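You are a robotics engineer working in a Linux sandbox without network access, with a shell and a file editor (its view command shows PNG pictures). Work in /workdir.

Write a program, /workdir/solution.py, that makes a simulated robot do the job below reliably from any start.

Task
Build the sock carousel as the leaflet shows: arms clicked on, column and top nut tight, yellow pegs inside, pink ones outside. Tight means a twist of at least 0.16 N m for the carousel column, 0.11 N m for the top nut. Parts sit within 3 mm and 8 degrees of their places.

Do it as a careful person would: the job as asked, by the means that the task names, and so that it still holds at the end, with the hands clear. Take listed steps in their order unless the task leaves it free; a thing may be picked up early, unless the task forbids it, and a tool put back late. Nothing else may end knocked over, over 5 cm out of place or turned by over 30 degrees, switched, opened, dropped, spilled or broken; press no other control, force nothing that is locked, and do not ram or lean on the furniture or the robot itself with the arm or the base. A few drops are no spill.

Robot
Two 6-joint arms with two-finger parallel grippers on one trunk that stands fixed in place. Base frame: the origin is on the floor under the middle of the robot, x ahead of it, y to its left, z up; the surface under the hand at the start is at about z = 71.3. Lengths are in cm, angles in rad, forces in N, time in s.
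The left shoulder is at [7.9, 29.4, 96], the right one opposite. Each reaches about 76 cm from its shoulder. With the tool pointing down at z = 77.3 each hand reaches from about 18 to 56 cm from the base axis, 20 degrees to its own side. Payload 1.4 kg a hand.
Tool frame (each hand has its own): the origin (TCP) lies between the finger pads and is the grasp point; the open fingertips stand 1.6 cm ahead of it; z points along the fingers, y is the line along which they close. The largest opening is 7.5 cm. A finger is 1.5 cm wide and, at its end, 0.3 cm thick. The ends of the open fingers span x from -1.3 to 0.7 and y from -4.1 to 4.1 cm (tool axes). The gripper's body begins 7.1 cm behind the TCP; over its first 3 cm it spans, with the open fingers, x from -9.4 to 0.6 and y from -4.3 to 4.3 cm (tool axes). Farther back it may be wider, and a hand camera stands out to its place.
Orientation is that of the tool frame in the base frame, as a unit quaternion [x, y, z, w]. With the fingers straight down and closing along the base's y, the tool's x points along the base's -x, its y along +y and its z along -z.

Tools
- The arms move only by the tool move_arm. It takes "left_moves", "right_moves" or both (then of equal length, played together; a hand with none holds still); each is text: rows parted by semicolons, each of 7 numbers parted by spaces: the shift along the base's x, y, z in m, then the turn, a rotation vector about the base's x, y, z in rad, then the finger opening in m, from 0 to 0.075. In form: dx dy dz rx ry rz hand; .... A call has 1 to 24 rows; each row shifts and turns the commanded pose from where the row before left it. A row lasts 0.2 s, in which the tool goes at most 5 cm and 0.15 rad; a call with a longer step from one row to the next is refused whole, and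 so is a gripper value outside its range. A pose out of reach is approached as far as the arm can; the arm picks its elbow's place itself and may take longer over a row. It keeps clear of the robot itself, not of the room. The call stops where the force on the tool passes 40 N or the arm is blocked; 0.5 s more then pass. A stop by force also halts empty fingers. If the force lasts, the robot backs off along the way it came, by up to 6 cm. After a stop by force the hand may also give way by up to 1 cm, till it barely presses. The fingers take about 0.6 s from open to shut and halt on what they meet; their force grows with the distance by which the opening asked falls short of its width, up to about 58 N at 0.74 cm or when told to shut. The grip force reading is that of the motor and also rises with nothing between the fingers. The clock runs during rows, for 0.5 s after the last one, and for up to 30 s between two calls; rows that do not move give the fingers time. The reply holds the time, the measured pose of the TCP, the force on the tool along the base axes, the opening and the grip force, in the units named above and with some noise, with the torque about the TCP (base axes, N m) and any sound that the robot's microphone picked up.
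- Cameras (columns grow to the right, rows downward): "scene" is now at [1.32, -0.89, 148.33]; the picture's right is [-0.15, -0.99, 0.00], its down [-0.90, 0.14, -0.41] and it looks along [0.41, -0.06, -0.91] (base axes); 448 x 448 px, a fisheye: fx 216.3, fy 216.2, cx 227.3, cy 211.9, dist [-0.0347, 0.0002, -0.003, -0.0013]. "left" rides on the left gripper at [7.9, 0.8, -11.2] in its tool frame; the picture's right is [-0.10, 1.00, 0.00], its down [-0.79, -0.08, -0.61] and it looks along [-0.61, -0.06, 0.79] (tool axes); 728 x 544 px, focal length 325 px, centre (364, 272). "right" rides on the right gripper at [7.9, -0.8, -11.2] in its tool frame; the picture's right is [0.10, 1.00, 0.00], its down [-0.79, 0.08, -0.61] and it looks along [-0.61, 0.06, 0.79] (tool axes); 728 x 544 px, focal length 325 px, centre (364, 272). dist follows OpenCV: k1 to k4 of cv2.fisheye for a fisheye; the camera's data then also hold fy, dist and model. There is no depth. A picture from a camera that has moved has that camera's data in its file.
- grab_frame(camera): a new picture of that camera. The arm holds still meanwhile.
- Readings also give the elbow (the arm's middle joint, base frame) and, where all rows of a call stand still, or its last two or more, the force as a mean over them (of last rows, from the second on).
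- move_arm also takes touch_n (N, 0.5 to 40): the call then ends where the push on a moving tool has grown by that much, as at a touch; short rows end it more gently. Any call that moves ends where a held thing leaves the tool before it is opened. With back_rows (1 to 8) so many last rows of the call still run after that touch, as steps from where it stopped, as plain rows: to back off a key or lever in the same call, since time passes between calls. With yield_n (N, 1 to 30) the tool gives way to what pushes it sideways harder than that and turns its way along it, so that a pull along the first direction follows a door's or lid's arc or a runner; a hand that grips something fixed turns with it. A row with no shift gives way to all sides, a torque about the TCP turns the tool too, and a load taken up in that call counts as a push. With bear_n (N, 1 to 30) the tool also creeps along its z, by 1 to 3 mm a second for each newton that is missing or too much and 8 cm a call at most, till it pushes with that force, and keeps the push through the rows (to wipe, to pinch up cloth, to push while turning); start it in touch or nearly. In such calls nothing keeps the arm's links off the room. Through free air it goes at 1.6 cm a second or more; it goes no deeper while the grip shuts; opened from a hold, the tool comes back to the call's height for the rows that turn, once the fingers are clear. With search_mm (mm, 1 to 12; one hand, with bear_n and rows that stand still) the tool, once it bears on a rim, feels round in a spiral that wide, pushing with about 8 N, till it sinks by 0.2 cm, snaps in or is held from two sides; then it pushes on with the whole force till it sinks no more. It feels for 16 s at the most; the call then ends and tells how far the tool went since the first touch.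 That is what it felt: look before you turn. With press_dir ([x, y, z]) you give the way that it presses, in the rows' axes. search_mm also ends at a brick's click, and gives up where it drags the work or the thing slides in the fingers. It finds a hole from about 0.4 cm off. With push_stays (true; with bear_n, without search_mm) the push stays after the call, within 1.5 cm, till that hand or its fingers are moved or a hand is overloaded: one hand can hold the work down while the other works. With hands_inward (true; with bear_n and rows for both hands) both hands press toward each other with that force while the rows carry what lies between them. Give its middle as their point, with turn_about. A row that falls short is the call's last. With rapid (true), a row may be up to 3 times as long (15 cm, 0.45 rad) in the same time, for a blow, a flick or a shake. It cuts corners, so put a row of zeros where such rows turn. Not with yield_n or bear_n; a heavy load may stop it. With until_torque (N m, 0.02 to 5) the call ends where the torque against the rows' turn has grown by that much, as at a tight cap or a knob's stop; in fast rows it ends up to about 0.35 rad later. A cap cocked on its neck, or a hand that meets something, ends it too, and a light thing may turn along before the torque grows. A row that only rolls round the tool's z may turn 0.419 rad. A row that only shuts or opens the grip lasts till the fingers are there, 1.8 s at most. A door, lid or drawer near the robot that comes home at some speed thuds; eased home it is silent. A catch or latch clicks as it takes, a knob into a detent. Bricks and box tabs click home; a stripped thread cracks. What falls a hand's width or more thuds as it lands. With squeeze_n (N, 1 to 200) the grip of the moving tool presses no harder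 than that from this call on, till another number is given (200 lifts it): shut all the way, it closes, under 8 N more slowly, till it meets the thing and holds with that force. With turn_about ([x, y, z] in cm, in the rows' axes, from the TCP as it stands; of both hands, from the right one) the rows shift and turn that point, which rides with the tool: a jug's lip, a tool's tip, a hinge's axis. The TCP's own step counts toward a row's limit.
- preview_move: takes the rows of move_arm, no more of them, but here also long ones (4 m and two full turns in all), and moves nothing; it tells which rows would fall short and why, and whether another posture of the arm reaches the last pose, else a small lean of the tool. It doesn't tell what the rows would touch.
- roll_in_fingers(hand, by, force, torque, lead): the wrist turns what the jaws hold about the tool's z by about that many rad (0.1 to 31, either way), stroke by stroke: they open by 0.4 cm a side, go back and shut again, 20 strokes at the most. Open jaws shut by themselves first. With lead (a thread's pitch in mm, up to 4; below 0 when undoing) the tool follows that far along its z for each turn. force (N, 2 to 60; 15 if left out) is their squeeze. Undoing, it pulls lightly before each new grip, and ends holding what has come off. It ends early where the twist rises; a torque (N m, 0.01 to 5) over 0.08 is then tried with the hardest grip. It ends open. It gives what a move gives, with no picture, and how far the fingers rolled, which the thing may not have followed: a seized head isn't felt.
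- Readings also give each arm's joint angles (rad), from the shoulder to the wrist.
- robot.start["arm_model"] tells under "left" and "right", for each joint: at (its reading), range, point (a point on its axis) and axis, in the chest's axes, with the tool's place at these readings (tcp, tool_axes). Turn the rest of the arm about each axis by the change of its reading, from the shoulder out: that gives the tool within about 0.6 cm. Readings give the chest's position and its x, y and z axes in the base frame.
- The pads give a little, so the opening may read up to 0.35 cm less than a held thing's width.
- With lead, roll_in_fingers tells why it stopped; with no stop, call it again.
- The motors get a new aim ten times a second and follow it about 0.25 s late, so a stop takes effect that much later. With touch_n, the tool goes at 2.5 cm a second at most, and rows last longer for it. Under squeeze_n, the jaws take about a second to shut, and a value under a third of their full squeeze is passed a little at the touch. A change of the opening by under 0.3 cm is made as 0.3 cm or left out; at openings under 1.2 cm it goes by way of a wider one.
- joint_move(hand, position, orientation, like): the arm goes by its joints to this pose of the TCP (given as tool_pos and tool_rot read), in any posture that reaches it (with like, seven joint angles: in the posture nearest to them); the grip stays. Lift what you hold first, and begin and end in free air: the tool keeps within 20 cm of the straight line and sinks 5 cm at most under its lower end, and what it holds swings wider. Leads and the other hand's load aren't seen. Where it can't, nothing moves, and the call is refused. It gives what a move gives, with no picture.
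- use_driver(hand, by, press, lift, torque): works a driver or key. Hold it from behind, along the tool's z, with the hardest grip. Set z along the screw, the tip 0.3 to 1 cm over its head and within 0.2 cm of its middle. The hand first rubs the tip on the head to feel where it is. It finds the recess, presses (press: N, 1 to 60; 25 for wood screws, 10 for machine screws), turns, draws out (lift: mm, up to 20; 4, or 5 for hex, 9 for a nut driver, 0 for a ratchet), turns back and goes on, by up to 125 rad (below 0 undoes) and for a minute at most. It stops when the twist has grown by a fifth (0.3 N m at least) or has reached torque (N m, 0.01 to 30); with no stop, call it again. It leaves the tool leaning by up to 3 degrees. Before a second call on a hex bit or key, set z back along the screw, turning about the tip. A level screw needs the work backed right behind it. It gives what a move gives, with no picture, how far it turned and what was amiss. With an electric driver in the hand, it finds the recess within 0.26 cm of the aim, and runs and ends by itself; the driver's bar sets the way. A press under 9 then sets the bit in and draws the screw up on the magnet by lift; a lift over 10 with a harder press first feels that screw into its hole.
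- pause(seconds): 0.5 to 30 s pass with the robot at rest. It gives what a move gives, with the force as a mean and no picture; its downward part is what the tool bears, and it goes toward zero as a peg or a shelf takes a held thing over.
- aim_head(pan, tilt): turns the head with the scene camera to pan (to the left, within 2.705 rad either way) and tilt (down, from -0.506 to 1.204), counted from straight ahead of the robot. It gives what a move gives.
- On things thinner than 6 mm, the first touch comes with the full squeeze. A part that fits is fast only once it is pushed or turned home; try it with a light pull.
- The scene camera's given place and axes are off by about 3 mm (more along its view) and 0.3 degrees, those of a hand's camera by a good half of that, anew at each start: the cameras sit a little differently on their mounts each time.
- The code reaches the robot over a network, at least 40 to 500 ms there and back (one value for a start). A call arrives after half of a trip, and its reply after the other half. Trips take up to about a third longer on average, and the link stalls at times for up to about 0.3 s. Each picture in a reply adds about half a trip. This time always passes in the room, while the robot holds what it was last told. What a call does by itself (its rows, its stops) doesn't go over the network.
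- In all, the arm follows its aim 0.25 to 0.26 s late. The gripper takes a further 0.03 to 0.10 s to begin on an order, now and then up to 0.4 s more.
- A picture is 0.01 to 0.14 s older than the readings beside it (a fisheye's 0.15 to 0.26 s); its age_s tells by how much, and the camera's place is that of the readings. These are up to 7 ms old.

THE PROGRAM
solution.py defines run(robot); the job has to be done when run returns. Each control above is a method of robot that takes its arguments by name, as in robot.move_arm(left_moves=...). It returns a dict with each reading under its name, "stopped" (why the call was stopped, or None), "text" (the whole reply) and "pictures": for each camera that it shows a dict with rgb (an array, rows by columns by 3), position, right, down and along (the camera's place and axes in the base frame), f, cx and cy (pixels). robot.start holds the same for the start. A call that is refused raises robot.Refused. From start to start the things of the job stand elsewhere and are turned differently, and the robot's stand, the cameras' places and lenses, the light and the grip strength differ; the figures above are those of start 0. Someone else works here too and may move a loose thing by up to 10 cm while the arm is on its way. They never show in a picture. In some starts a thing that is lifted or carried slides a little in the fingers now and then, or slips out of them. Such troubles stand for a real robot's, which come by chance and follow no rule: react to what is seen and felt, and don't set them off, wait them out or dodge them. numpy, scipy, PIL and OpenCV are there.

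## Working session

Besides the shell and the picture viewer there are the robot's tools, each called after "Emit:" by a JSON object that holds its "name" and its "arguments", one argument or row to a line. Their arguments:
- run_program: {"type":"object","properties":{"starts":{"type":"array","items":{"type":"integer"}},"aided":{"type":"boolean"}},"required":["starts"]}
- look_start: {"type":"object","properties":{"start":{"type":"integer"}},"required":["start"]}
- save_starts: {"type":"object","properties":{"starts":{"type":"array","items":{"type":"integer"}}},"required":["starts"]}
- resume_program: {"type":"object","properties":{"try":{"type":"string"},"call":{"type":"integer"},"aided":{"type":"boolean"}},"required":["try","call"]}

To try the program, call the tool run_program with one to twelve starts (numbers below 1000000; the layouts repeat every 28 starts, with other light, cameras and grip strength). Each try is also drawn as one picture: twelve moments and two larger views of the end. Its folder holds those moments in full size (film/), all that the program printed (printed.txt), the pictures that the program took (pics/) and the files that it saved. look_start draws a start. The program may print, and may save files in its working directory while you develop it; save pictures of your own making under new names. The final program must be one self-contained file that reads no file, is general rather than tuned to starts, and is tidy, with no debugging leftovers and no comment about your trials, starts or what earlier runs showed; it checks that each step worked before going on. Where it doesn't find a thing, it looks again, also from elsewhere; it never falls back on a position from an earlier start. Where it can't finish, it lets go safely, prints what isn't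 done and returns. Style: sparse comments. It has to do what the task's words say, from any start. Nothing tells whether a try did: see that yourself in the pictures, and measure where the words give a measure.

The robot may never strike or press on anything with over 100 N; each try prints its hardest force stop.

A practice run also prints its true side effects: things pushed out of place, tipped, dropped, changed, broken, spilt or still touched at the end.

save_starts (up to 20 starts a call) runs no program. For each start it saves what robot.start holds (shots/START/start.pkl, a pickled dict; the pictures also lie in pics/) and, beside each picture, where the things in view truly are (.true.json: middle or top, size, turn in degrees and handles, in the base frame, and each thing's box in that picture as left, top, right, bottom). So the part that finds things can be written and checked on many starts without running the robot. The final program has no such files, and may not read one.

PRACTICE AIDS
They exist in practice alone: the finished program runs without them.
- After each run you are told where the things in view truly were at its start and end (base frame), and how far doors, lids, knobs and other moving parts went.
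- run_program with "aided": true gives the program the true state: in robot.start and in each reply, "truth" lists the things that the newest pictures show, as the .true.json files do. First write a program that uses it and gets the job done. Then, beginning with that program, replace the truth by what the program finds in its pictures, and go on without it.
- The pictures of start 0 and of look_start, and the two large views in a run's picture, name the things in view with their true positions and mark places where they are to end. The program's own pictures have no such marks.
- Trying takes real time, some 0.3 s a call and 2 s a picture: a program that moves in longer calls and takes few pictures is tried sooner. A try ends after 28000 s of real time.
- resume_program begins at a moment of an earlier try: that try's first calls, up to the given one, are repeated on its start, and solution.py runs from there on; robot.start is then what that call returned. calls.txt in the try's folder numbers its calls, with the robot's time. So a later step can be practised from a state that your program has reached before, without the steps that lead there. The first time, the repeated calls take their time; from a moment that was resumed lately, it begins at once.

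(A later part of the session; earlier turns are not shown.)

```bash
cd /workdir && cat dev/src/a_geom.py dev/src/b_shapes.py
```

```text
"""Builds the sock carousel: column, hub, four arms, top nut, yellow pegs inside, pink pegs outside.

Lengths are in cm and angles in rad. A pose is a 4 x 4 matrix in the base frame.
"""
import copy
from contextlib import suppress
from dataclasses import dataclass, field, replace
from itertools import islice, product

import cv2
import numpy as np
from scipy.spatial.transform import Rotation

PI = np.pi
X, Y, Z = np.eye(3)
TABLE = 74.0


# ---------------------------------------------------------------- geometry

def spin(vector):
    vector = np.asarray(vector, float)
    return Rotation.from_rotvec(vector.reshape(-1, 3)).as_matrix().reshape(vector.shape[:-1] + (3, 3))


def angles(matrix):
    return Rotation.from_matrix(matrix.reshape(-1, 3, 3)).as_rotvec().reshape(matrix.shape[:-1])


def pose(at=(0, 0, 0), turn=(0, 0, 0)):
    out = np.zeros(np.broadcast_shapes(np.shape(at), np.shape(turn))[:-1] + (4, 4))
    out[..., :3, :3], out[..., :3, 3], out[..., 3, 3] = spin(turn), at, 1
    return out


def about(axis, angle):
    return pose(turn=np.multiply.outer(angle, axis))


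def inverse(frame):
    return np.linalg.inv(frame)


def carry(frame, points):
    return points @ np.swapaxes(frame[..., :3, :3], -1, -2) + frame[..., None, :3, 3]


def point(frame, local):
    return frame[..., :3, :3] @ np.asarray(local, float) + frame[..., :3, 3]


def nudge(frame, step):
    """Shifts a pose and turns it about its own origin, both along the base axes."""
    step = np.asarray(step, float)
    out = pose(frame[..., :3, 3] + step[..., :3], step[..., 3:])
    out[..., :3, :3] = out[..., :3, :3] @ frame[..., :3, :3]
    return out


def shifted(frame, shift):
    return pose(shift) @ frame


def gap(frame, origin):
    """The step that nudges origin into frame."""
    turn = frame[..., :3, :3] @ np.swapaxes(origin[..., :3, :3], -1, -2)
    return np.concatenate([frame[..., :3, 3] - origin[..., :3, 3], angles(turn)], -1)


def length(vector):
    return np.linalg.norm(vector, axis=-1)


def unit(vector):
    return vector / (length(vector)[..., None] + 1e-12)


def skew(vector):
    return np.swapaxes(np.cross(vector[..., None, :], np.eye(3)), -1, -2)


def lever(arm):
    """Takes a step about one point to the same step about the point that lies arm away."""
    out = np.tile(np.eye(6), arm.shape[:-1] + (1, 1))
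    out[..., :3, 3:] = -skew(arm)
    return out


def both(rotation):
    out = np.zeros(rotation.shape[:-2] + (6, 6))
    out[..., :3, :3] = out[..., 3:, 3:] = rotation
    return out


def heading(vector):
    return np.arctan2(vector[..., 1], vector[..., 0])


def wrap(angle, period=2 * PI):
    return (angle + period / 2) % period - period / 2


def outward(angle):
    return np.stack([np.cos(angle), np.sin(angle), np.zeros_like(angle)], -1)


# ---------------------------------------------------------------- the parts

def ring(radius, z, sides=32):
    return radius * outward(np.arange(sides) * 2 * PI / sides) + z * Z


def oblong(half_x, half_y, z, x=0.0, y=0.0):
    return np.array([[x + a * half_x, y + b * half_y, z] for a, b in ((1, -1), (1, 1), (-1, 1), (-1, -1))])


class Shape:
    """Convex solids, each lofted through level outlines, with the edges that a picture can show."""

    def __init__(self):
        self.solids, self.planes, self.holes, self.edge_list, self.colour = [], [], [], [], None

    def solid(self, *levels, creases=(), outline=True):
        levels = np.array(levels)
        following = np.roll(levels, -1, 1)
        sides = unit(np.cross(following[:-1] - levels[:-1], levels[1:] - levels[:-1]))
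        top = np.tile(Z, (1, levels.shape[1], 1))
        faces = np.concatenate([-top, sides, top])
        for i, k in np.ndindex(levels.shape[:2]):
            if outline or i in creases:
                self.edge_list.append((levels[i, k], following[i, k], faces[i, k], faces[i + 1, k], i in creases))
            if outline and i + 1 < len(levels):
                self.edge_list.append((levels[i, k], levels[i + 1, k], sides[i, k - 1], sides[i, k], False))
        self.solids.append(levels.reshape(-1, 3))
        self.planes.append((np.vstack([sides.reshape(-1, 3), -Z, Z]),
                            np.r_[(sides * levels[:-1]).sum(2).ravel(), -levels[0, 0, 2], levels[-1, 0, 2]]))
        return self.finish()

    def hole(self, rim, facing=Z):
        self.holes.append((rim, facing))
        self.edge_list += [(a, b, facing, facing, True) for a, b in zip(rim, np.roll(rim, -1, 0))]
        return self.finish()

    def add(self, other, frame):
        turn, at = frame[:3, :3], frame[:3, 3]
        self.solids += [carry(frame, solid) for solid in other.solids]
        self.planes += [(normals @ turn.T, offsets + normals @ turn.T @ at) for normals, offsets in other.planes]
        self.edge_list += [(turn @ a + at, turn @ b + at, turn @ face_a, turn @ face_b, crease)
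                           for a, b, face_a, face_b, crease in other.edge_list]
        return self.finish()

    def finish(self):
        self.start, self.end, self.face_a, self.face_b, self.crease = map(np.array, zip(*self.edge_list))
        self.corners = np.vstack(self.solids)
        self.middle = (self.corners.min(0) + self.corners.max(0)) / 2
        self.radius = length(self.corners - self.middle).max()
        return self

    def hides(self, points, eye, margin=-0.01):
        hidden = np.zeros(len(points), bool)
        for normals, offsets in self.planes:
            slope = (eye - points) @ normals.T + 1e-12
            reach = (offsets + margin - points @ normals.T) / slope
            hidden |= np.where(slope < 0, reach, 0).max(1) < np.where(slope > 0, reach, 1).min(1)
        return hidden

    def edges(self, eye, step):
        """Points on the edges seen from eye, with the edges' directions."""
        sight = eye - (self.start + self.end) / 2
        a, b = (sight * self.face_a).sum(1) > 0, (sight * self.face_b).sum(1) > 0
        shown = np.flatnonzero((a != b) | (self.crease & a & b))
        span = self.end[shown] - self.start[shown]
        count = np.maximum(1, np.round(length(span) / step - 1)).astype(int)
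        index = np.repeat(np.arange(len(shown)), count)
        share = (np.arange(len(index)) - (np.cumsum(count) - count)[index] + 1) / (count[index] + 1)
        points = self.start[shown][index] + span[index] * share[:, None]
        free = ~self.hides(points, eye)
        return points[free], unit(span)[index][free], np.minimum(1, length(span) / count / step)[index][free]

    def on_table(self, frame):
        return shifted(frame, (TABLE - carry(frame, self.corners)[:, 2].min()) * Z)


FOOT_TOP, STUD_TOP = 2.2, 3.6
COLLAR_TOP, SPINDLE_TOP, COLUMN_TOP = 8.5, 10.75, 11.9
HUB_TOP, PIN_TOP, PIN_RADIUS = 1.2, 2.1, 1.95
ARM_TOP, ARM_END, PIN_HOLE = 1.0, 4.9, -4.05
PEG_HOLES = {'yellow': 0.0, 'pink': 3.7}
PEG_NECK, PEG_TOP = 4.0, 5.3
NUT_TOP = 2.0
BLOCK_FLOOR = 0.6


def foot_shape():
    return (Shape().solid(ring(6.6, 0, 64), ring(6.6, 1.18, 64), ring(6.4, 1.38, 64), ring(2, FOOT_TOP, 64))
            .solid(ring(0.38, FOOT_TOP, 12), ring(0.38, STUD_TOP - 0.1, 12), ring(0.28, STUD_TOP, 12)))


def column_shape():
    return (Shape().solid(ring(1.7, 0), ring(1.7, 0.5), ring(1.31, 0.9))
            .solid(ring(1.31, 0.9), ring(1.3, 7.87))
            .solid(ring(1.6, 7.87), ring(1.6, COLLAR_TOP))
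            .solid(ring(0.5, COLLAR_TOP, 16), ring(0.5, SPINDLE_TOP - 0.2, 16), ring(0.33, SPINDLE_TOP, 16))
            .solid(ring(0.28, SPINDLE_TOP, 12), ring(0.28, COLUMN_TOP, 12)))


def pins_shape(shape, shown):
    for x, y, _ in ring(PIN_RADIUS, 0, 4):
        shape.solid(oblong(0.4, 0.4, HUB_TOP, x, y), oblong(0.4, 0.4, PIN_TOP - 0.1, x, y),
                    oblong(0.3, 0.3, PIN_TOP, x, y), creases=[1] * shown, outline=shown)
    return shape


def disc_shape():
    levels = ring(2.84, 0, 48), ring(2.9, 0.06, 48), ring(2.9, HUB_TOP - 0.06, 48), ring(2.84, HUB_TOP, 48)
    return Shape().solid(*levels).hole(ring(0.53, HUB_TOP, 16)).hole(ring(0.53, 0, 16), -Z)


def arm_shape():
    shape = Shape().solid(oblong(ARM_END, 0.9, 0), oblong(ARM_END, 0.9, ARM_TOP), creases=[1], outline=False)
    shape.hole(oblong(0.43, 0.43, ARM_TOP, PIN_HOLE))
    for x in PEG_HOLES.values():
        shape.hole(oblong(0.66, 0.46, ARM_TOP, x))
    return shape


def nut_shape():
    return (Shape().solid(ring(2.56, 0, 48), ring(2.6, 0.04, 48), ring(2.6, 0.37, 48), ring(2.56, 0.41, 48))
            .solid(ring(1.5, 0.41), ring(1.5, NUT_TOP - 0.2), ring(1.32, NUT_TOP)))


def rounded_box(half, radius, z):
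    """The level outlines of a box with rounded edges whose middle is at height z."""
    polar, around = np.radians(np.mgrid[15:180:30, 15:360:30])
    ball = np.sin(polar)[..., None] * outward(around) - np.cos(polar)[..., None] * Z
    return radius * ball + np.sign(ball) * np.subtract(half, radius) + z * Z


def peg_shape():
    return (Shape().solid(oblong(0.26, 0.37, 0), oblong(0.59, 0.38, 0.66), oblong(0.59, 0.38, PEG_NECK + 0.02))
            .solid(*rounded_box((1.0, 0.7, 0.65), 0.21, (PEG_NECK + PEG_TOP) / 2)))


@dataclass(eq=False)
class Kind:
    """fold: its symmetry about z. rests: the ways it lies on a table, each with the yaws to try and a handicap.
    perches: rough tilts in which it may lie on, or lean against, something else."""
    name: str
    colour: str
    count: int
    shape: Shape
    fold: int
    rests: list
    perches: np.ndarray = ()

    def __post_init__(self):
        self.shape.colour = self.colour

    def on_edge(self, frame):
        return self is ARM and abs(frame[2, 1]) > 0.9

    def like(self, frame, model):
        """The same pose, turned by the part's symmetry to lie nearest to model."""
        if self.on_edge(frame):
            return max(frame @ HALF_TURNS, key=lambda option: (option * model)[:3, :3].sum())
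        local = frame[:3, :3].T @ model[:3, :3]
        angle = np.arctan2(local[1, 0] - local[0, 1], local[0, 0] + local[1, 1])
        return frame @ about(Z, angle - wrap(angle, 2 * PI / self.fold) if self.fold else angle)


def yaws(count, span):
    return np.arange(count) * span / count


UPRIGHT = np.eye(4)
HALF_TURNS = pose(ARM_TOP / 2 * Z, PI * np.array([0 * X, X, Y, Z])) @ pose(-ARM_TOP / 2 * Z)
PEG_RESTS = [(UPRIGHT, yaws(12, PI), 0), (about(X, PI / 2 - 0.07), yaws(24, 2 * PI), 0.04),
             (about(Y, PI / 2 - 0.115), yaws(24, 2 * PI), 0.06)]
PEG_PERCHES = [about(axis, tilt) for axis in (X, Y) for tilt in (0.4, 0.8, 1.15, 1.5, 1.9)]
FOOT = Kind('foot', 'teal', 1, foot_shape(), 0, [(UPRIGHT, [0], 0)])
COLUMN = Kind('column', 'white', 1, column_shape(), 0,
              [(about(Y, PI / 2 + 0.01), yaws(36, 2 * PI), 0), (UPRIGHT, [0], 0)], about(Y, [1.33, 1.58, 1.83]))
HUB = Kind('hub', 'teal', 1, pins_shape(disc_shape(), False), 0, [(UPRIGHT, [0], 0)], [UPRIGHT])
DISC, PINS = disc_shape(), pins_shape(Shape(), True)
ARM_RESTS = [(UPRIGHT, yaws(48, 2 * PI), 0)] + [(about(X, tilt), yaws(24, PI) + turn, 0.05)
                                                for tilt in (-PI / 2, PI / 2) for turn in (0, PI)]
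ARM = Kind('arm', 'white', 4, arm_shape(), 1, ARM_RESTS, about(Y, [-0.22, 0, 0.22]))
NUT = Kind('nut', 'teal', 1, nut_shape(), 0, [(UPRIGHT, [0], 0)], [UPRIGHT])
PEGS = {colour: Kind(colour + ' peg', colour, 4, peg_shape(), 2, PEG_RESTS, PEG_PERCHES) for colour in PEG_HOLES}
BLOCK = Kind('peg block', 'wood', 1, Shape().solid(oblong(4.5, 9, 0), oblong(4.5, 9, 2.4), creases=[1]), 2,
             [(UPRIGHT, yaws(30, PI), 0)])
KINDS = [FOOT, COLUMN, HUB, ARM, NUT, *PEGS.values(), BLOCK]
```

```bash
cd /workdir && cat dev/src/c_vision.py
```

```text
# ---------------------------------------------------------------- pictures

def finger_shape(side):
    def level(back, front, thickness, z):
        return oblong((front - back) / 2, thickness / 2, z, (front + back) / 2, side * thickness / 2)
    return (Shape().solid(level(-2.2, 0.6, 0.6, 0), level(-0.7, 0.45, 0.3, 1.6))
            .solid(level(-4.0, 0.65, 1.3, -2), level(-2.2, 0.6, 0.6, 0))
            .solid(level(-6.3, 0.7, 2.6, -4), level(-4.0, 0.65, 1.3, -2))
            .solid(level(-10, 0.7, 2.6, -8), level(-10, 0.7, 2.6, -5.3), level(-6.3, 0.7, 2.6, -4)))


FINGERS = {side: finger_shape(side) for side in (-1, 1)}
PALM = Shape().solid(oblong(5.5, 5, -12, -4.8), oblong(5.5, 5, -5.7, -4.8))


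def camera_pose(shot):
    frame = pose(shot['position'])
    u, _, v = np.linalg.svd(np.array([shot['right'], shot['down'], shot['along']]).T)
    frame[:3, :3] = u @ v
    return frame


def grow(mask, pixels):
    size = 2 * abs(int(pixels)) + 1
    kernel = cv2.getStructuringElement(cv2.MORPH_ELLIPSE, (size, size))
    return (cv2.dilate if pixels > 0 else cv2.erode)(mask.astype(np.uint8), kernel) > 0


TINTS = {'yellow': (0.75, 0.75, -1.5), 'pink': (1.3, -2, 0.7)}


class Picture:
    """A pinhole picture with its colour masks. clear lies outside the outlines of all its covers; free also has what
    shows in front of them by its other colour; props is where a known part is seen."""

    def __init__(self, rgb, camera, focal, centre, grey):
        self.rgb, self.camera, self.focal, self.centre = rgb.astype(np.float32), camera, focal, np.array(centre)
        self.size = np.array(rgb.shape[1::-1])
        smooth = cv2.GaussianBlur(self.rgb, (0, 0), 0.8) * (grey.mean() / grey) + 3
        red, blue = np.log(smooth[..., 0] / smooth[..., 1]), np.log(smooth[..., 2] / smooth[..., 1])
        light = smooth.mean(2)
        table = (red < -0.1) & (red > -0.33) & (blue > 0.03)
        self.light = np.median(light[table]) if table.mean() > 0.02 else 2 * grey.mean()
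        self.masks = {'table': table, 'teal': red < -0.42, 'pink': (red > 0.17) & (blue > 0.02),
                      'yellow': (blue < -0.3) & (blue + 2.2 * red < -0.2),
                      'wood': (red > 0.12) & (blue < -0.18) & (blue + 2.2 * red > -0.2),
                      'white': (np.abs(red) < 0.085) & (np.abs(blue) < 0.09) & (light > 0.8 * self.light)}
        self.free = self.clear = np.ones(table.shape, bool)
        self.props = ~self.free
        self.covers, self.view, self.gamma = [], None, 2.7

    @property
    def eye(self):
        return self.camera[:3, 3]

    def project(self, points):
        local = (points - self.eye) @ self.camera[:3, :3]
        return local[..., :2] / np.maximum(local[..., 2:], 0.5) * self.focal + self.centre

    def index(self, points):
        pixels = np.round(self.project(points)).astype(int).clip(0, self.size - 1)
        return pixels[..., 1], pixels[..., 0]

    def depth(self, points):
        return (points - self.eye) @ self.camera[:3, 2]

    def cast(self, pixel, height):
        ray = self.camera[:3, :3] @ np.r_[(pixel - self.centre) / self.focal, 1]
        return self.eye + ray * (height - self.eye[2]) / min(ray[2], -1e-3)

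    def shows(self, points, skip=None):
        pixels = self.project(points)
        shown = ((pixels >= 4) & (pixels < self.size - 4)).all(-1) & (self.depth(points) > 2)
        doubtful = np.flatnonzero(shown)[~self.clear[tuple(pixels[shown].astype(int).T[::-1])]]
        for shape, frame, margin in self.covers:
            if len(doubtful) and shape is not skip:
                back = inverse(frame)
                shown[doubtful] &= ~shape.hides(carry(back, points[doubtful]), point(back, self.eye), margin)
        return shown

    def draw(self, shape, frame, corner=(0, 0), size=None, scale=1.0, holes=False):
        """The outline of a shape, filled, in a window of the picture."""
        mask = np.zeros(tuple(self.size if size is None else size)[::-1], np.uint8)

        def fill(points, value):
            points = carry(frame, points)
            if self.depth(points).max() > 0.5:
                pixels = (self.project(points) - corner + 0.5) * scale - 0.5
                cv2.fillConvexPoly(mask, cv2.convexHull(np.int32(pixels.clip(-5000, 5000) * 16)), value, cv2.LINE_8, 4)
        for solid in shape.solids:
            fill(solid, 1)
        for rim, facing in shape.holes if holes else ():
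            if (self.eye - point(frame, rim[0])) @ frame[:3, :3] @ facing > 0:
                fill(rim, 0)
        return mask > 0

    def window(self, shape, frame, margin):
        pixels = self.project(carry(frame, shape.corners)).clip(-300, self.size + 300)
        corner = np.floor(pixels.min(0) - margin).astype(int)
        return corner, np.ceil(pixels.max(0) + margin).astype(int) - corner

    def cover(self, shape, frame, margin):
        outside = ~grow(self.draw(shape, frame), 1.5 + abs(margin) * self.focal / 10)
        self.covers, self.clear = self.covers + [(shape, frame, margin)], self.clear & outside
        for colour in ('yellow', 'pink', 'teal', 'white'):
            if shape.colour not in (None, colour):
                outside = outside | self.masks[colour]
        self.free, self.props = self.free & outside, self.props | ~outside if shape.colour else self.props

    def covered(self, bodies, margin):
        twin = copy.copy(self)
        for shape, frame in bodies:
            twin.cover(shape, frame, margin)
        return twin

    def tinted(self, colour):
        """For the pegs' colours, a twin that shows how much there is of it rather than light and shade."""
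        twin = copy.copy(self)
        if colour in TINTS:
            twin.rgb, twin.gamma = np.dstack([self.rgb @ np.float32(TINTS[colour])] * 3), 1
        return twin

    def cover_hand(self, tool, opening):
        self.cover(PALM, tool, 0.2)
        for side, finger in FINGERS.items():
            self.cover(finger, tool @ pose(side * opening / 2 * Y), 0.13)


def crop(image, corner, size):
    return cv2.warpAffine(image.astype(np.float32), np.float32([[1, 0, -corner[0]], [0, 1, -corner[1]]]),
                          (int(size[0]), int(size[1])), flags=cv2.INTER_NEAREST)


def find_edges(picture, pixels, normals, reach):
    """Distance along each normal to the nearest strong edge, and its strength. Blur is even only in linear light."""
    steps = np.arange(-reach - 2, reach + 2.01, 0.5)
    along = np.c_[-normals[:, 1], normals[:, 0]]
    profile = 0
    for side in (-1, 0, 1):
        at = np.float32(pixels[:, None] + steps[:, None] * normals[:, None] + side * along[:, None])
        profile = profile + cv2.remap(picture.rgb, at[..., 0], at[..., 1], cv2.INTER_LINEAR) / 3
    rise, steps = length(profile[:, 4:] - profile[:, :-4]) * 95 / picture.light, steps[2:-2]
    peak = np.zeros_like(rise)
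    peak[:, 1:-1] = (rise[:, 1:-1] >= rise[:, :-2]) & (rise[:, 1:-1] > rise[:, 2:])
    best = (rise * peak * np.exp(-0.8 * (steps / reach) ** 2)).argmax(1).clip(1, len(steps) - 2)
    rows, linear = np.arange(len(best)), profile ** picture.gamma
    a, b, c = (length(linear[rows, best + k + 4] - linear[rows, best + k]) for k in (-1, 0, 1))
    return steps[best] + (0.25 * (a - c) / np.minimum(a - 2 * b + c, -1e-6)).clip(-0.8, 0.8), (rise * peak)[rows, best]


def edge_rows(picture, shape, frame, reach):
    """For each visible edge point: its miss in pixels, how a nudge of the shape moves it, strength and share."""
    eye = point(inverse(frame), picture.eye)
    points, directions, share = shape.edges(eye, 4 * length(eye - shape.middle) / picture.focal)
    points, directions = carry(frame, points), directions @ frame[:3, :3].T
    keep = picture.shows(points, shape)
    if keep.sum() < 6:
        return np.zeros(0), np.zeros((0, 6)), np.zeros(0), np.zeros(0)
    points, directions = points[keep], directions[keep]
    pixels = picture.project(points)
    along = unit(picture.project(points + 1e-3 * directions) - pixels)
    normals = np.c_[-along[:, 1], along[:, 0]]
    miss, strength = find_edges(picture, pixels, normals, reach)
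    slope = np.c_[normals * picture.focal, -(normals * (pixels - picture.centre)).sum(1)]
    slope = slope / picture.depth(points)[:, None] @ picture.camera[:3, :3].T
    return miss, np.c_[slope, np.cross(points - frame[:3, 3], slope)], strength, share[keep]


def stiffness(spread, axes=np.eye(3)):
    return both(axes) @ np.diag(1.0 / np.square(spread)) @ both(axes).T


@dataclass
class Fit:
    """frame with the information and pull of the edges about it, and the share of edges that were met."""
    frame: np.ndarray
    information: np.ndarray
    pull: np.ndarray
    met: float
    count: float


def fit(pictures, shape, start, prior, centre=None, reaches=(5, 4, 3, 2, 2)):
    """Moves a shape from start until its edges lie on those of the pictures; prior holds it to centre."""
    frame, centre = start, start if centre is None else centre
    for reach in reaches:
        miss, rows, strength, share = map(np.concatenate, zip(*(edge_rows(p, shape, frame, reach) for p in pictures)))
        step, rest = np.zeros(6), miss
        for _ in range(4):
            weight = share * np.minimum(strength / 25, 1) ** 2 / (1 + (3 * rest / reach) ** 2) ** 2
            information, pull = rows.T @ (rows * weight[:, None]), rows.T @ (weight * miss)
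            step = np.linalg.solve(information + prior, pull + prior @ gap(centre, frame))
            rest = miss - rows @ step
        frame = nudge(frame, step)
    met = (share * (np.abs(rest) < 0.9) * np.minimum(strength / 15, 1)).sum() / (share.sum() + 1)
    return Fit(frame, information, pull - information @ step, met, share.sum())


def agreement(picture, shape, frame, reach):
    """How well the shape's edges, as they stand, lie on edges of the picture."""
    miss, _, strength, share = edge_rows(picture, shape, frame, reach)
    return (share * np.tanh(strength / 15) * np.exp(-2 * (miss / reach) ** 2)).sum() / (share.sum() + 10)


def hunt(picture, shape, frame, reach):
    """The few poses up to reach across the picture in which the shape's edges agree best."""
    ticks = np.linspace(-reach, reach, 11)
    trials = shifted(frame, np.array(list(product(ticks, ticks))) @ picture.camera[:3, :2].T)
    return sorted(trials, key=lambda trial: -agreement(picture, shape, trial, 5))[:4]


def coverage(picture, kind, frame):
    """Shares of the outline in view and of the right colour, and of its border of that colour and on known ground."""
    if picture.depth(carry(frame, kind.shape.corners)).min() < 2:
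        return 0, 0, 0, 0
    corner, size = picture.window(kind.shape, frame, 8)
    body = picture.draw(kind.shape, frame, corner, size)
    core = grow(picture.draw(kind.shape, frame, corner, size, holes=True), -1)
    border = grow(body, 5) & ~grow(body, 2)
    free, colour, table, props = (crop(mask, corner, size) > 0 for mask in
                                  (picture.free, picture.masks[kind.colour], picture.masks['table'], picture.props))

    def share(mask, region):
        return (mask & region).sum() / (region.sum() + 1e-3)
    return share(free, body), share(colour, core & free), share(colour, border & free), share(table | props,
                                                                                              border & (free | props))


def match_outline(picture, kind, frames, evidence, reach):
    """Slides each pose's outline over the evidence; gives the best score and shift in pixels for each."""
    middle = picture.project(point(frames[0], kind.shape.middle))
    extent = max(np.abs(picture.project(carry(frame, kind.shape.corners)) - middle).max() for frame in frames[::2])
    scale = min(1.0, 30 / extent)
    half, reach = int(extent * scale) + 5, int(reach * scale) + 2
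    corner = middle + 0.5 - (half + reach) / scale
    warp = np.float32([[scale, 0, (0.5 - corner[0]) * scale - 0.5], [0, scale, (0.5 - corner[1]) * scale - 0.5]])
    patch = cv2.warpAffine(evidence, warp, (2 * (half + reach),) * 2)
    found = []
    for frame in frames:
        body = picture.draw(kind.shape, frame, corner + reach / scale, (2 * half, 2 * half), scale, holes=True)
        border = grow(body, 3) & ~body
        template = np.float32(body / (body.sum() + 1) - border / (border.sum() + 1))
        _, score, _, best = cv2.minMaxLoc(cv2.matchTemplate(patch, template, cv2.TM_CCORR))
        found.append((score, (np.array(best) - reach) / scale))
    return found


def snap(picture, kind, frame, reach):
    """Slides a pose sideways by up to reach, until its outline covers the part's colour."""
    colour, table = (picture.masks[name] & picture.free for name in (kind.colour, 'table'))
    middle = point(frame, kind.shape.middle)
    if picture.depth(carry(frame, kind.shape.corners)).min() < 2:
        return frame
    (score, shift), = match_outline(picture, kind, [frame], np.float32(colour + 0.45 * ~(colour | table)),
                                    reach * picture.focal / picture.depth(middle))
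    return shifted(frame, picture.cast(picture.project(middle) + shift, middle[2]) - middle) if score > 0.4 else frame


@dataclass
class Sighting:
    kind: Kind
    frame: np.ndarray
    fit: Fit
    score: float
    seen: float
    vote: float
    perched: bool
    part: 'Part' = None


def lying_at(kind, rest, yaw, place, lift=0.0):
    frame = kind.shape.on_table(about(Z, yaw) @ rest)
    return shifted(frame, (place - point(frame, kind.shape.middle)) * (X + Y) + lift * Z)


def in_block(picture, place):
    return any(shape is BLOCK.shape and (np.abs(point(inverse(frame), place)) < shape.corners.max(0) - 0.9)[:2].all()
               for shape, frame, _ in picture.covers)


def guesses(picture, kind, evidence, pixel, reach, area, perched):
    every_yaw = max((turns for _, turns, _ in kind.rests), key=len)
    for rest, turns, handicap in [(tilt, every_yaw, 0.12) for tilt in kind.perches] if perched else kind.rests:
        height = point(kind.shape.on_table(rest), kind.shape.middle)[2]
        lift = max(0, TABLE + 2.4 - height) if perched else 0
        place = picture.cast(pixel, height + lift)
        if not kind.shape.radius + 1 < picture.depth(place) < (40 if perched or kind is ARM and handicap else 150):
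            continue
        first = lying_at(kind, rest, 0, place, lift)
        if not 0.3 < area / (picture.draw(kind.shape, first).sum() + 1) < 6:
            continue
        frames = pose(place) @ about(Z, np.array(turns)) @ pose(-place) @ first
        found = match_outline(picture, kind, frames, evidence, reach)
        best = np.argmax([score for score, _ in found])
        if found[best][0] > 0.35:
            middle = pixel + found[best][1]
            if rest is UPRIGHT and kind in PEGS.values() and in_block(picture,
                                                                      picture.cast(middle, height + BLOCK_FLOOR)):
                lift = BLOCK_FLOOR
            frame = lying_at(kind, rest, turns[best], picture.cast(middle, height + lift), lift)
            yield frame, handicap
            if kind is COLUMN and len(turns) > 1:
                yield lying_at(kind, rest, turns[best] + PI, point(frame @ END_FOR_END, kind.shape.middle),
                               lift), handicap


END_FOR_END = pose(COLLAR_TOP * Z, PI * X)
COLUMN_BODY = Shape().solid(ring(1.65, 0), ring(1.65, COLLAR_TOP))


def spindle_sign(picture, frame):
    """Positive if the column's thin spindle is seen where this pose has it, negative if it is seen to be missing."""
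    axis = carry(frame, np.outer(np.linspace(COLLAR_TOP + 0.15, SPINDLE_TOP - 0.2, 12), Z))
    lanes = axis + np.outer([0, -0.5, 0.5], unit(np.cross(frame[:3, 2], axis[0] - picture.eye)))[:, None]
    index, pixels, masks = picture.index(lanes), picture.project(lanes), picture.masks
    hidden = grow(picture.draw(COLUMN_BODY, frame), 1) | masks['pink'] | masks['yellow'] | masks['wood']
    shown = (picture.shows(lanes.reshape(-1, 3)).reshape(3, -1) & ~hidden[index]).all(0)
    along = unit(pixels[0, -1] - pixels[0, 0])
    miss, strength = find_edges(picture, pixels[1:].reshape(-1, 2), np.tile([-along[1], along[0]], (24, 1)), 2.5)
    edges = (np.tanh(strength / 20) * np.exp(-(miss / 2) ** 2)).reshape(2, -1).sum(0)
    return shown @ (edges - 0.7 - 0.5 * (masks['table'] | masks['teal'])[index][0]) / max(shown.sum(), 6)


def match_holes(picture, frame):
    """An arm's pose near frame, perhaps end for end, in which its bright top and dark holes match best."""
    grid = np.dstack(np.meshgrid(np.arange(-80, 81), np.arange(-24, 25), ARM_TOP * 10)) / 10
    face = np.abs(grid[12:-12, 28:-28, :2])
    pattern = np.float32((face < [ARM_END, 0.85]).all(2)) * 0.6 + 0.4
    for rim, _ in ARM.shape.holes:
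        pattern[(np.abs(grid[12:-12, 28:-28] - rim.mean(0)) <= np.ptp(rim, axis=0) / 2 + 0.01).all(2)] = 0
    options = []
    for trial in frame @ about(Z, np.linspace(-0.2, 0.2, 11)):
        spots = carry(trial, grid)
        at = np.float32(picture.project(spots))
        light = cv2.remap(picture.rgb, at[..., 0], at[..., 1], cv2.INTER_LINEAR).min(2)
        shown = picture.free[picture.index(spots)] & (light > 0)
        light = np.float32(np.where(shown, light, 0.8 * np.percentile(light * shown, 90)))
        for flip in (0, 1):
            scores = cv2.matchTemplate(light, pattern[:, ::1 - 2 * flip].copy(), cv2.TM_CCOEFF)
            _, score, _, best = cv2.minMaxLoc(scores)
            options.append((score, trial @ pose([best[0] / 10 - 2.8, best[1] / 10 - 1.2, 0], PI * flip * Z)))
    return max(options, key=lambda option: option[0])[1]


def judge(picture, kind, guess, handicap, slack, perched=False):
    """Fits and scores a guess; one that is perched may take any height and tilt."""
    guess, give = match_holes(picture, guess) if kind is ARM and guess[2, 2] > 0.5 else guess, slack + 2 * perched
    prior = stiffness([1 + perched, 1 + perched, 0.03 + give, *[0.005 + give / 12] * 2, 0.3])
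    result = fit([picture], kind.shape, guess, prior, reaches=(7, 6) * perched + (5, 4, 3, 2, 2))
    seen, inside, outside, ground = coverage(picture, kind, result.frame)
    score = (inside - outside + result.met) / 2 - handicap - max(0, 0.25 - ground) * 2 - max(0, 0.7 - seen)
    score -= 0.03 * ((result.frame[2, 3] - guess[2, 3]) / (0.1 + give)) ** 2
    score -= 0.2 * perched * max(0, TABLE - 0.5 - carry(result.frame, kind.shape.corners)[:, 2].min())
    vote = 0.0
    if kind is COLUMN and guess[2, 2] < 0.5:
        vote = spindle_sign(picture, result.frame) - spindle_sign(picture, result.frame @ END_FOR_END)
    middle = point(result.frame, kind.shape.middle)
    place = picture.cast(picture.project(middle), point(guess, kind.shape.middle)[2])
    frame = about(Z, gap(result.frame, guess)[5]) @ guess
    frame = result.frame if perched else shifted(frame, place - point(frame, kind.shape.middle))
    return Sighting(kind, frame, result, score + 0.1 * min(vote, 0), seen, vote, perched)


def is_credible(sighting):
    """An unusual pose needs better evidence."""
    if sighting.kind.on_edge(sighting.frame):
        return sighting.score > 0.75
    return not sighting.perched or min(sighting.seen, sighting.fit.met) > 0.72


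def detect(picture, room, slack, kinds, strays=(), tumbled=False):
    """The parts on the table in a picture whose camera is known to within slack. Strays may also be perched, and
    an arm that has tumbled may lie on its edge."""
    sightings = []
    for colour in dict.fromkeys(kind.colour for kind in kinds):
        mask = picture.masks[colour] & picture.free
        if colour == 'white':
            mask &= ~picture.draw(LEAFLET, room.leaflet)
        mask = grow(grow(grow(mask, 1), -2), 1)
        evidence = np.float32(mask) + 0.45 * (~picture.free | picture.masks['pink'] | picture.masks['yellow']) * ~mask
        evidence = cv2.GaussianBlur(np.float32(evidence), (0, 0), 0.7)
        for _ in range(3):
            count, labels, boxes, centres = cv2.connectedComponentsWithStats(np.uint8(mask))
            for k in range(1, count):
                area, blob, options = boxes[k, 4], labels == k, []
                if area < 50 or not room.holds(picture.cast(centres[k], TABLE + 1), -1.5 - 2 * slack):
                    continue
                for perched, kind in [(False, kind) for kind in kinds] + [(True, kind) for kind in strays]:
                    if kind.colour == colour and not (perched and any(option.score > 0.8 for option in options)):
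                        for guess, handicap in guesses(picture, kind, evidence, centres[k], boxes[k, 2:4].max() / 2,
                                                       area, perched):
                            options.append(judge(picture, kind, guess, handicap, slack, perched))
                            if kind is ARM and not perched and (not tumbled
                                                                or max(one.score for one in options) > 0.88):
                                break
                best = max(filter(is_credible, options), key=lambda option: option.score, default=None)
                if best and best.score > 0.5 and room.holds(best.frame[:3, 3], -0.5 - 2 * slack):
                    sightings.append(best)
                    taken = grow(picture.draw(best.kind.shape, best.fit.frame), 3)
                    evidence[taken] = np.minimum(evidence[taken], 0.3)
                    blob &= taken
                mask &= ~blob
            mask = grow(grow(mask, -2), 2)
    return sightings


# ---------------------------------------------------------------- the room

def plan_view(shot, scale=6):
    """The fisheye's picture as a pinhole would take it that looks straight down."""
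    fisheye = camera_pose(shot)
    eye = fisheye[:3, 3]
    xs, ys = np.meshgrid(np.arange(125, -5, -1 / scale), np.arange(70, -100, -1 / scale), indexing='ij')
    local = (np.dstack([xs, ys, np.full_like(xs, TABLE)]) - eye) @ fisheye[:3, :3]
    off_axis = np.arctan2(length(local[..., :2]), local[..., 2])
    bent = off_axis * (1 + sum(k * off_axis ** (2 * i + 2) for i, k in enumerate(shot['dist'])))
    at = np.float32(unit(local[..., :2]) * bent[..., None] * [shot['f'], shot['fy']]
                    + [shot['cx'] - 0.5, shot['cy'] - 0.5])
    rgb = cv2.remap(shot['rgb'], at[..., 0], at[..., 1], cv2.INTER_CUBIC)
    camera = pose(eye)
    camera[:3, :3] = np.array([-Y, -X, -Z]).T
    colours = shot['rgb'].reshape(-1, 3).astype(float)
    grey = np.median(colours[colours.mean(1) > np.percentile(colours.mean(1), 70)], 0)
    return Picture(rgb, camera, scale * (eye[2] - TABLE), ((70 - eye[1]) * scale, (125 - eye[0]) * scale), grey)


LEAFLET_HALF, LEAFLET_DEPTH, LEAFLET_TOP = 21.0, 19.3, 26.5
LEAFLET = Shape().solid(oblong(10, LEAFLET_HALF + 0.4, 0, 9.8),
                        oblong(0.5, LEAFLET_HALF + 0.4, LEAFLET_TOP, LEAFLET_DEPTH))


class Room:
    """The table, with x toward the wall behind it, and the leaflet that leans on that wall, from its front edge."""

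    def __init__(self, plan):
        blue = cv2.blur(np.float32(plan.masks['table'] | plan.masks['teal']), (9, 9)) > 0.5
        count, labels, boxes, _ = cv2.connectedComponentsWithStats(np.uint8(grow(grow(blue, -5), 5)))
        if count < 2:
            raise Trouble('the table is not in view')
        rows, columns = np.nonzero(labels[::2, ::2] == 1 + boxes[1:, 4].argmax())
        rays = np.c_[(2 * np.c_[columns, rows] - plan.centre) / plan.focal, np.ones(len(rows))]
        points = plan.eye + rays @ plan.camera[:3, :3].T * (plan.eye[2] - TABLE)
        middle, sides, turn = cv2.minAreaRect(np.float32(points[:, :2]))
        self.table = pose([*middle, TABLE], wrap(np.radians(turn) + PI / 2 * (sides[0] > sides[1]), PI) * Z)
        self.low, self.high = np.percentile(carry(inverse(self.table), points)[:, :2], [0.1, 99.9], 0)
        self.leaflet = self.find_leaflet(plan)

    def find_leaflet(self, plan):
        def border(inset):
            rise = np.array([1, 0, LEAFLET_TOP / LEAFLET_DEPTH])
            corners = [inset * X + (LEAFLET_HALF - inset) * side * Y for side in (1, -1)]
            return np.vstack([np.linspace(*corners, 60)] + [np.linspace(at, at + 6 * rise, 15) for at in corners])
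        paper = cv2.GaussianBlur(np.float32(plan.masks['white']) - plan.masks['table'], (0, 0), 2)
        best = self.table @ pose([self.high[0] - LEAFLET_DEPTH, 0, 0])
        for pace, across in ((1, 50), (0.2, 6)):
            steps = np.array(list(product(range(-4, 5), range(-across, across + 1), range(-4, 5)))) * pace
            frames = best @ pose(steps * (X + Y), np.outer(steps[:, 2], 0.03 * Z))
            inner, outer = (paper[plan.index(carry(frames, border(inset)))].mean(1) for inset in (0.7, -0.7))
            best = frames[np.argmax(inner - outer)]
        return best

    def holds(self, points, margin):
        """Whether these places lie on the open table, at least margin from its rim and from the leaflet."""
        top, sheet = ((points - frame[:3, 3]) @ frame[:3, :2] for frame in (self.table, self.leaflet))
        within = ((top > self.low + margin) & (top < self.high - margin)).all(-1)
        return within & ((sheet[..., 0] < -margin) | (np.abs(sheet[..., 1]) > LEAFLET_HALF + margin))


class Trouble(Exception):
    pass


class NoWay(Trouble):
    pass
```

```bash
cd /workdir && cat dev/src/d_arm.py
```

```text
# ---------------------------------------------------------------- the arms' geometry

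UPPER_ARM, FOREARM, WRIST, SHOULDER_OFFSET, ELBOW_BEND = 26.4, 25.22, 7.44, 2.0, 0.2403
FLANGE = pose([4.4, 0, 16.6])
LINKS = pose([(0, 0, 0), (SHOULDER_OFFSET, 0, 0), (0, 0, UPPER_ARM), (0, 0, FOREARM), (0, 0, WRIST), (0, 0, 0)])
AXES = np.array([Z, Y, Y, Y, X, Z])
BENDS = np.array([0, 0, -ELBOW_BEND, ELBOW_BEND, 0, 0])
# mass in kg, the link that bears it and its place on that link
MASSES = [(1.3, 1, (0, 0, 13)), (0.9, 2, (0, 0, 13)), (0.4, 3, (0, 0, 4)), (0.4, 4, (0, 0, 3.5)), (0.7, 5, (1.8, 0, 9))]
# what the readings may be off by: joint zeros, shoulder's pose, camera's mount, flex per N m, play
ERROR_SPREAD = np.r_[[0.035] * 6, 0.8, 0.8, 0.8, 0.015, 0.015, 0.001, [0.17] * 3, [0.003] * 3,
                     1e-5, 0.002, 0.003, 0.008, 0.015, 1e-5, [0.001] * 6]
USUAL_ERRORS = np.r_[np.zeros(18), 0, 0.0007, 0, 0.008, 0.008, 0, -0.0028, -0.001, -0.0002, -0.0006, -0.0011, -0.0012]


def chain(joints):
    """The poses of the six links and of the tool, seen from the shoulder."""
    frames = [np.eye(4)]
    for k in range(6):
        frames.append(frames[-1] @ LINKS[k] @ about(AXES[k], joints[..., k] + BENDS[k]))
    return frames[1:] + [frames[-1] @ FLANGE]


def solve_chain(tool):
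    """The joints that put the tool there; nan where it is out of reach."""
    wrist = point(tool, -FLANGE[:3, 3])
    swing = heading(wrist)
    local = spin(np.multiply.outer(-swing, Z)) @ tool[..., :3, :3]
    pitch = np.arctan2(local[..., 0, 2], local[..., 2, 2]) % (2 * PI)
    out = length(wrist[..., :2]) - SHOULDER_OFFSET - WRIST * np.sin(pitch)
    up = wrist[..., 2] - WRIST * np.cos(pitch)
    cosine = (out ** 2 + up ** 2 - UPPER_ARM ** 2 - FOREARM ** 2) / (2 * UPPER_ARM * FOREARM)
    elbow = np.arccos(np.where(np.abs(cosine) < 1, cosine, np.nan))
    lift = np.arctan2(out, up) - np.arctan2(FOREARM * np.sin(elbow), UPPER_ARM + FOREARM * np.cos(elbow))
    return np.stack([swing, lift, elbow + ELBOW_BEND, pitch - lift - elbow - ELBOW_BEND,
                     np.arcsin(-local[..., 1, 2].clip(-1, 1)), np.arctan2(local[..., 1, 0], local[..., 1, 1])], -1)


def weight_torques(joints):
    links, torques = chain(joints), np.zeros_like(joints)
    for mass, bearer, place in MASSES:
        centre = point(links[bearer], place)
        for k in range(bearer + 1):
            moment = np.cross(centre - links[k][..., :3, 3], -0.0981 * mass * Z)
            torques[..., k] += (moment * (links[k][..., :3, :3] @ AXES[k])).sum(-1)
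    return torques


def read_pose(reply, name):
    return pose(reply[name + '_tool_pos'], Rotation.from_quat(reply[name + '_tool_rot']).as_rotvec())


class Linkage:
    """One arm: where its readings put the tool, and where the tool truly is by the errors learnt so far."""

    def __init__(self, name, start):
        model = start['arm_model'][name]
        self.name, self.side = name, model['axis'][0][2]
        self.shoulder = pose(np.round(start['chest position'], 1) + [*model['point'][0][:2], 0])
        self.low, self.high = np.sort([self.from_reading(ends) for ends in np.array(model['range']).T], 0)
        self.low[2] = 0.42
        self.mount = inverse(read_pose(start, name)) @ camera_pose(start['pictures'][name])
        self.errors = USUAL_ERRORS.copy()

    def from_reading(self, reading):
        return (np.delete(reading, 2) - [0, 0, 0, 0, PI / 2, 0]) * [self.side, 1, 1, 1, self.side, self.side]

    def to_reading(self, joints):
        return np.insert(joints * [self.side, 1, 1, 1, self.side, self.side] + [0, 0, 0, 0, PI / 2, 0], 2, 0)

    def read_tool(self, joints):
        return self.shoulder @ chain(joints)[-1]

    def base(self, errors):
        return self.shoulder @ pose(errors[..., 6:9], errors[..., 9:12])

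    def links(self, joints, gears=0.0, errors=None):
        """gears tells for each joint, from -1 to 1, at which end of its play the motor stands."""
        errors = self.errors if errors is None else errors
        base = self.base(errors)
        return [base @ frame for frame in chain(joints + self.bias(joints, errors) + errors[..., 24:] * gears)]

    @staticmethod
    def bias(joints, errors):
        return errors[..., :6] + errors[..., 18:24] * weight_torques(joints)

    def tool(self, joints):
        return self.links(joints)[-1]

    def lens(self, errors=None):
        errors = self.errors if errors is None else errors
        return self.mount @ pose(errors[..., 12:15], errors[..., 15:18])

    def camera(self, joints, gears, errors):
        return self.links(joints, gears, errors)[-1] @ self.lens(errors)

    def joints_for(self, tool):
        true = solve_chain(inverse(self.base(self.errors)) @ tool)
        return true - self.bias(np.nan_to_num(true) - self.errors[:6], self.errors)

    def leeway(self, joints):
        """How far the nearest joint is from its limit."""
        return np.nan_to_num(np.minimum(joints - self.low, self.high - joints).min(-1), nan=-1)

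    def reaches(self, tools):
        return self.leeway(self.joints_for(tools)) > 0


# ---------------------------------------------------------------- the map

@dataclass(eq=False)
class Part:
    """votes: the evidence that a lying column points the way its frame has it."""
    kind: Kind
    frame: np.ndarray
    merit: float = 0.0
    seen_at: int = 0
    looks: int = 0
    rest: np.ndarray = None
    votes: float = 1.0
    perched: bool = False

    @property
    def middle(self):
        return point(self.frame, self.kind.shape.middle)

    @property
    def upright(self):
        return self.frame[2, 2] > 0.97

    def overlaps(self, other):
        if self.kind.colour != other.kind.colour and (BLOCK in (self.kind, other.kind) or self.perched
                                                      or other.perched):
            return False
        outlines = [cv2.convexHull(np.float32(carry(p.frame, p.kind.shape.corners)[:, :2])) for p in (self, other)]
        return cv2.intersectConvexConvex(*outlines)[0] > 0.3 * min(map(cv2.contourArea, outlines))


@dataclass
class View:
    """What one picture told: (part, its pose seen from the camera, the information on that) for each part."""
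    arm: Linkage
    joints: np.ndarray
    gears: np.ndarray
    camera: np.ndarray
    notes: list = field(default_factory=list)


def measurement(picture, sighting, part):
    axes, result = both(picture.camera[:3, :3]), sighting.fit
    spread = np.linalg.inv(result.information + stiffness([3, 3, 3, 0.6, 0.6, 0.6]))
    frame = part.kind.like(nudge(result.frame, spread @ result.pull), part.frame)
    floor = np.diag(np.square([0.02, 0.02, 0.004 * picture.depth(part.middle), 0.01, 0.01, 0.01]))
    return part, inverse(picture.camera) @ frame, np.linalg.inv(axes.T @ spread @ axes + floor)


class Map:
    """The loose things on the table. Seeing them from many postures also reveals the arms' errors."""

    def __init__(self, room, arms):
        self.room, self.arms, self.parts, self.views, self.clock = room, arms, [], [], 0

    def of(self, kind):
        return [part for part in self.parts if part.kind is kind]

    def sure(self, kind):
        return [part for part in self.of(kind) if part.looks and part.merit > 0.5]

    def put(self, kind, frame, merit, old=None):
        self.parts = [part for part in self.parts if part is not old] + [Part(kind, frame, merit, looks=1, rest=frame)]

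    def prune(self, loose):
        """Drops doubles, and doubtful parts beyond the number of their kind that is loose."""
        ranked, self.parts = sorted(self.parts, key=lambda part: -part.merit), []
        for part in ranked:
            spare = len(self.sure(part.kind)) >= loose(part.kind) and part.merit < 0.7
            if not spare and not any(part.overlaps(other) for other in self.parts):
                self.parts.append(part)

    def common_shift(self, sightings, slack):
        offers = [(part.middle - point(s.frame, s.kind.shape.middle), k)
                  for k, s in enumerate(sightings) for part in self.of(s.kind)]
        offers = [(shift * (X + Y), k) for shift, k in offers if length(shift) < max(5 * slack, 2)]

        def support(shift):
            near = [(k, length(other - shift)) for other, k in offers]
            return sum(max(np.exp(-d * d / 2) for j, d in near if j == k) for k in {k for k, _ in near})
        return max([np.zeros(3)] + [shift for shift, _ in offers], key=lambda s: support(s) - 0.1 * length(s))

    def absorb(self, picture, sightings, slack):
        self.clock += 1
        shift, news = self.common_shift(sightings, slack), []
        for sighting in sightings:
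            frame, kind = shifted(sighting.frame, shift), sighting.kind
            middle = point(frame, kind.shape.middle)
            depth, sight = picture.depth(middle), unit(middle - picture.eye)
            merit = sighting.score * min(1, sighting.seen + 0.1) * min(1, 25 / depth, abs(sight[2]) / 0.45) ** 0.5
            if kind is COLUMN and self.outvoted(frame, sighting.vote, slack + 0.02 * depth):
                continue
            same = [part for part in self.of(kind)
                    if part.seen_at < self.clock and self.agrees(part, frame, slack + 0.02 * depth, sight)]
            sighting.part = min(same, key=lambda other: length(other.middle - middle), default=None)
            if sighting.part:
                sighting.part.merit, sighting.part.seen_at = max(sighting.part.merit, merit), self.clock
                sighting.part.votes += sighting.vote
                if sighting.score > 0.8 and slack < 0.5 and picture.view.arm and not sighting.perched:
                    sighting.part.rest, sighting.part.perched = kind.like(frame, sighting.part.frame), False
            else:
                news.append((sighting, Part(kind, frame, merit, self.clock, rest=frame, votes=sighting.vote,
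                                            perched=sighting.perched)))
        if slack <= 0.5:
            self.parts = [part for part in self.parts if part.seen_at == self.clock
                          or not self.is_gone(picture, replace(part, frame=shifted(part.frame, -shift)))]
        for sighting, part in news:
            rivals = [other for other in self.parts if self.clash(picture, part, other, slack)]
            sure = sighting.score > 0.75 and sighting.seen > 0.8 and part.merit > 0.6 and part.kind is not BLOCK
            if all(other.seen_at < self.clock and (sure or part.merit > 0.9 * other.merit) for other in rivals):
                self.parts = [other for other in self.parts if other not in rivals] + [part]
                sighting.part = part
        for sighting in sightings:
            if sighting.part:
                sighting.part.looks += picture.view.arm is not None
                if sighting.score > 0.65 and (picture.view.arm is not None or sighting.kind not in PEGS.values()):
                    picture.view.notes.append(measurement(picture, sighting, sighting.part))
        if picture.view.notes:
            self.views.append(picture.view)

    def outvoted(self, frame, vote, slack):
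        """Whether a column is known to lie the other way round; if this vote tips the scale, that one is dropped."""
        for part in self.of(COLUMN):
            if self.agrees(part, frame @ END_FOR_END, slack):
                part.votes, part.seen_at = part.votes - vote, self.clock
                if part.votes >= 0:
                    return True
                self.parts.remove(part)
        return False

    def clash(self, picture, new, old, slack):
        """Whether the two would stand in each other's place, or are drawn from the same patch of the picture."""
        if length(new.middle - old.middle) > new.kind.shape.radius + old.kind.shape.radius + 3:
            return False
        if new.overlaps(old):
            return True
        if new.kind.colour != old.kind.colour or old.seen_at == self.clock:
            return False
        a, b = (picture.draw(part.kind.shape, part.frame) for part in (new, old))
        return (a & b).sum() > 0.4 * min(a.sum(), b.sum()) or length(new.middle - old.middle) < 1.2 + 0.7 * slack

    @staticmethod
    def agrees(part, frame, slack, sight=np.zeros(3)):
        kind = part.kind
        step = gap(kind.like(frame, part.frame), part.frame)
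        step[:3] -= 0.75 * (step[:3] @ sight) * sight
        return (length(step[3:]) < 0.15 + 0.5 / kind.shape.radius
                and length(step[:3]) < 0.2 + 1.2 * slack + (part.looks < 2))

    @staticmethod
    def is_gone(picture, part):
        shape = part.kind.shape
        if not 2 + shape.radius < picture.depth(part.middle) < 45:
            return False
        body = picture.draw(shape, part.frame)
        shown = body & picture.free
        return (shown.sum() > max(60, 0.4 * body.sum()) and picture.masks['table'][shown].mean() > 0.6
                and picture.masks[part.kind.colour][shown].mean() < 0.3)

    def adjust(self, rounds=3):
        """Least squares over the arms' errors and the parts' poses, with each camera's own jitter folded in."""
        parts = list({note[0]: None for view in self.views for note in view.notes})
        size = len(ERROR_SPREAD)
        slots = {arm: size * k + np.arange(size) for k, arm in enumerate(self.arms)}
        slots.update({part: size * len(self.arms) + 6 * k + np.arange(6) for k, part in enumerate(parts)})
        total = size * len(self.arms) + 6 * len(parts)
        for _ in range(rounds):
            normal, pull = np.zeros((total, total)), np.zeros(total)

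            def add(index, rows, weight, miss):
                normal[np.ix_(index, index)] += rows.T @ weight @ rows
                pull[index] -= rows.T @ weight @ miss
            for arm in self.arms:
                add(slots[arm], np.eye(size), np.diag(ERROR_SPREAD ** -2.0), arm.errors - USUAL_ERRORS)
            for part in parts:
                give = 50 if part.perched else 1 if part.upright else 5
                add(slots[part], np.eye(6), stiffness([30, 30, 0.02 * give, 0.005 * give, 0.005 * give, 3]),
                    gap(part.frame, part.rest))
            for view, camera, slopes in self.cameras():
                count = len(view.notes)
                frames = np.array([note[0].frame for note in view.notes])
                miss = gap(inverse(camera) @ frames, np.array([note[1] for note in view.notes])).ravel()
                axes = both(camera[:3, :3]).T
                by_camera = -(axes @ lever(frames[:, :3, 3] - camera[:3, 3])).reshape(-1, 6)
                jitter = stiffness([0.06] * 3 + [0.0025] * 3 if view.arm else [0.4, 0.4, 0.7] + [0.006] * 3)
                trust = np.ones(count)
                for _ in range(3):
                    weight = np.zeros((count, 6, count, 6))
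                    for k, note in enumerate(view.notes):
                        weight[k, :, k] = trust[k] * note[2]
                    weight = weight.reshape(6 * count, -1)
                    gain = np.linalg.solve(jitter + by_camera.T @ weight @ by_camera, by_camera.T @ weight)
                    rest = (miss - by_camera @ gain @ miss).reshape(-1, 6)
                    trust = np.array([1 / (1 + r @ note[2] @ r / 15) for r, note in zip(rest, view.notes)])
                rows, index = np.kron(np.eye(count), axes), np.concatenate([slots[note[0]] for note in view.notes])
                if view.arm:
                    rows, index = np.c_[rows, by_camera @ slopes], np.r_[index, slots[view.arm]]
                add(index, rows, weight - weight @ by_camera @ gain, miss)
            step = np.linalg.solve(normal, pull)
            for arm in self.arms:
                arm.errors = arm.errors + step[slots[arm]]
            for part in parts:
                part.frame = nudge(part.frame, step[slots[part]])

    def cameras(self):
        for arm in [None] + self.arms:
            views = [view for view in self.views if view.arm is arm]
            if arm is None:
                yield from ((view, view.camera, None) for view in views)
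            elif views:
                trials = arm.errors + np.vstack([np.zeros(len(ERROR_SPREAD)), 1e-5 * np.eye(len(ERROR_SPREAD))])
                joints, gears = (np.array([[getattr(view, key)] for view in views]) for key in ('joints', 'gears'))
                cameras = arm.camera(joints, gears, trials)
                slopes = np.swapaxes(gap(cameras[:, 1:], cameras[:, :1]), 1, 2) / 1e-5
                yield from zip(views, cameras[:, 0], slopes)
```

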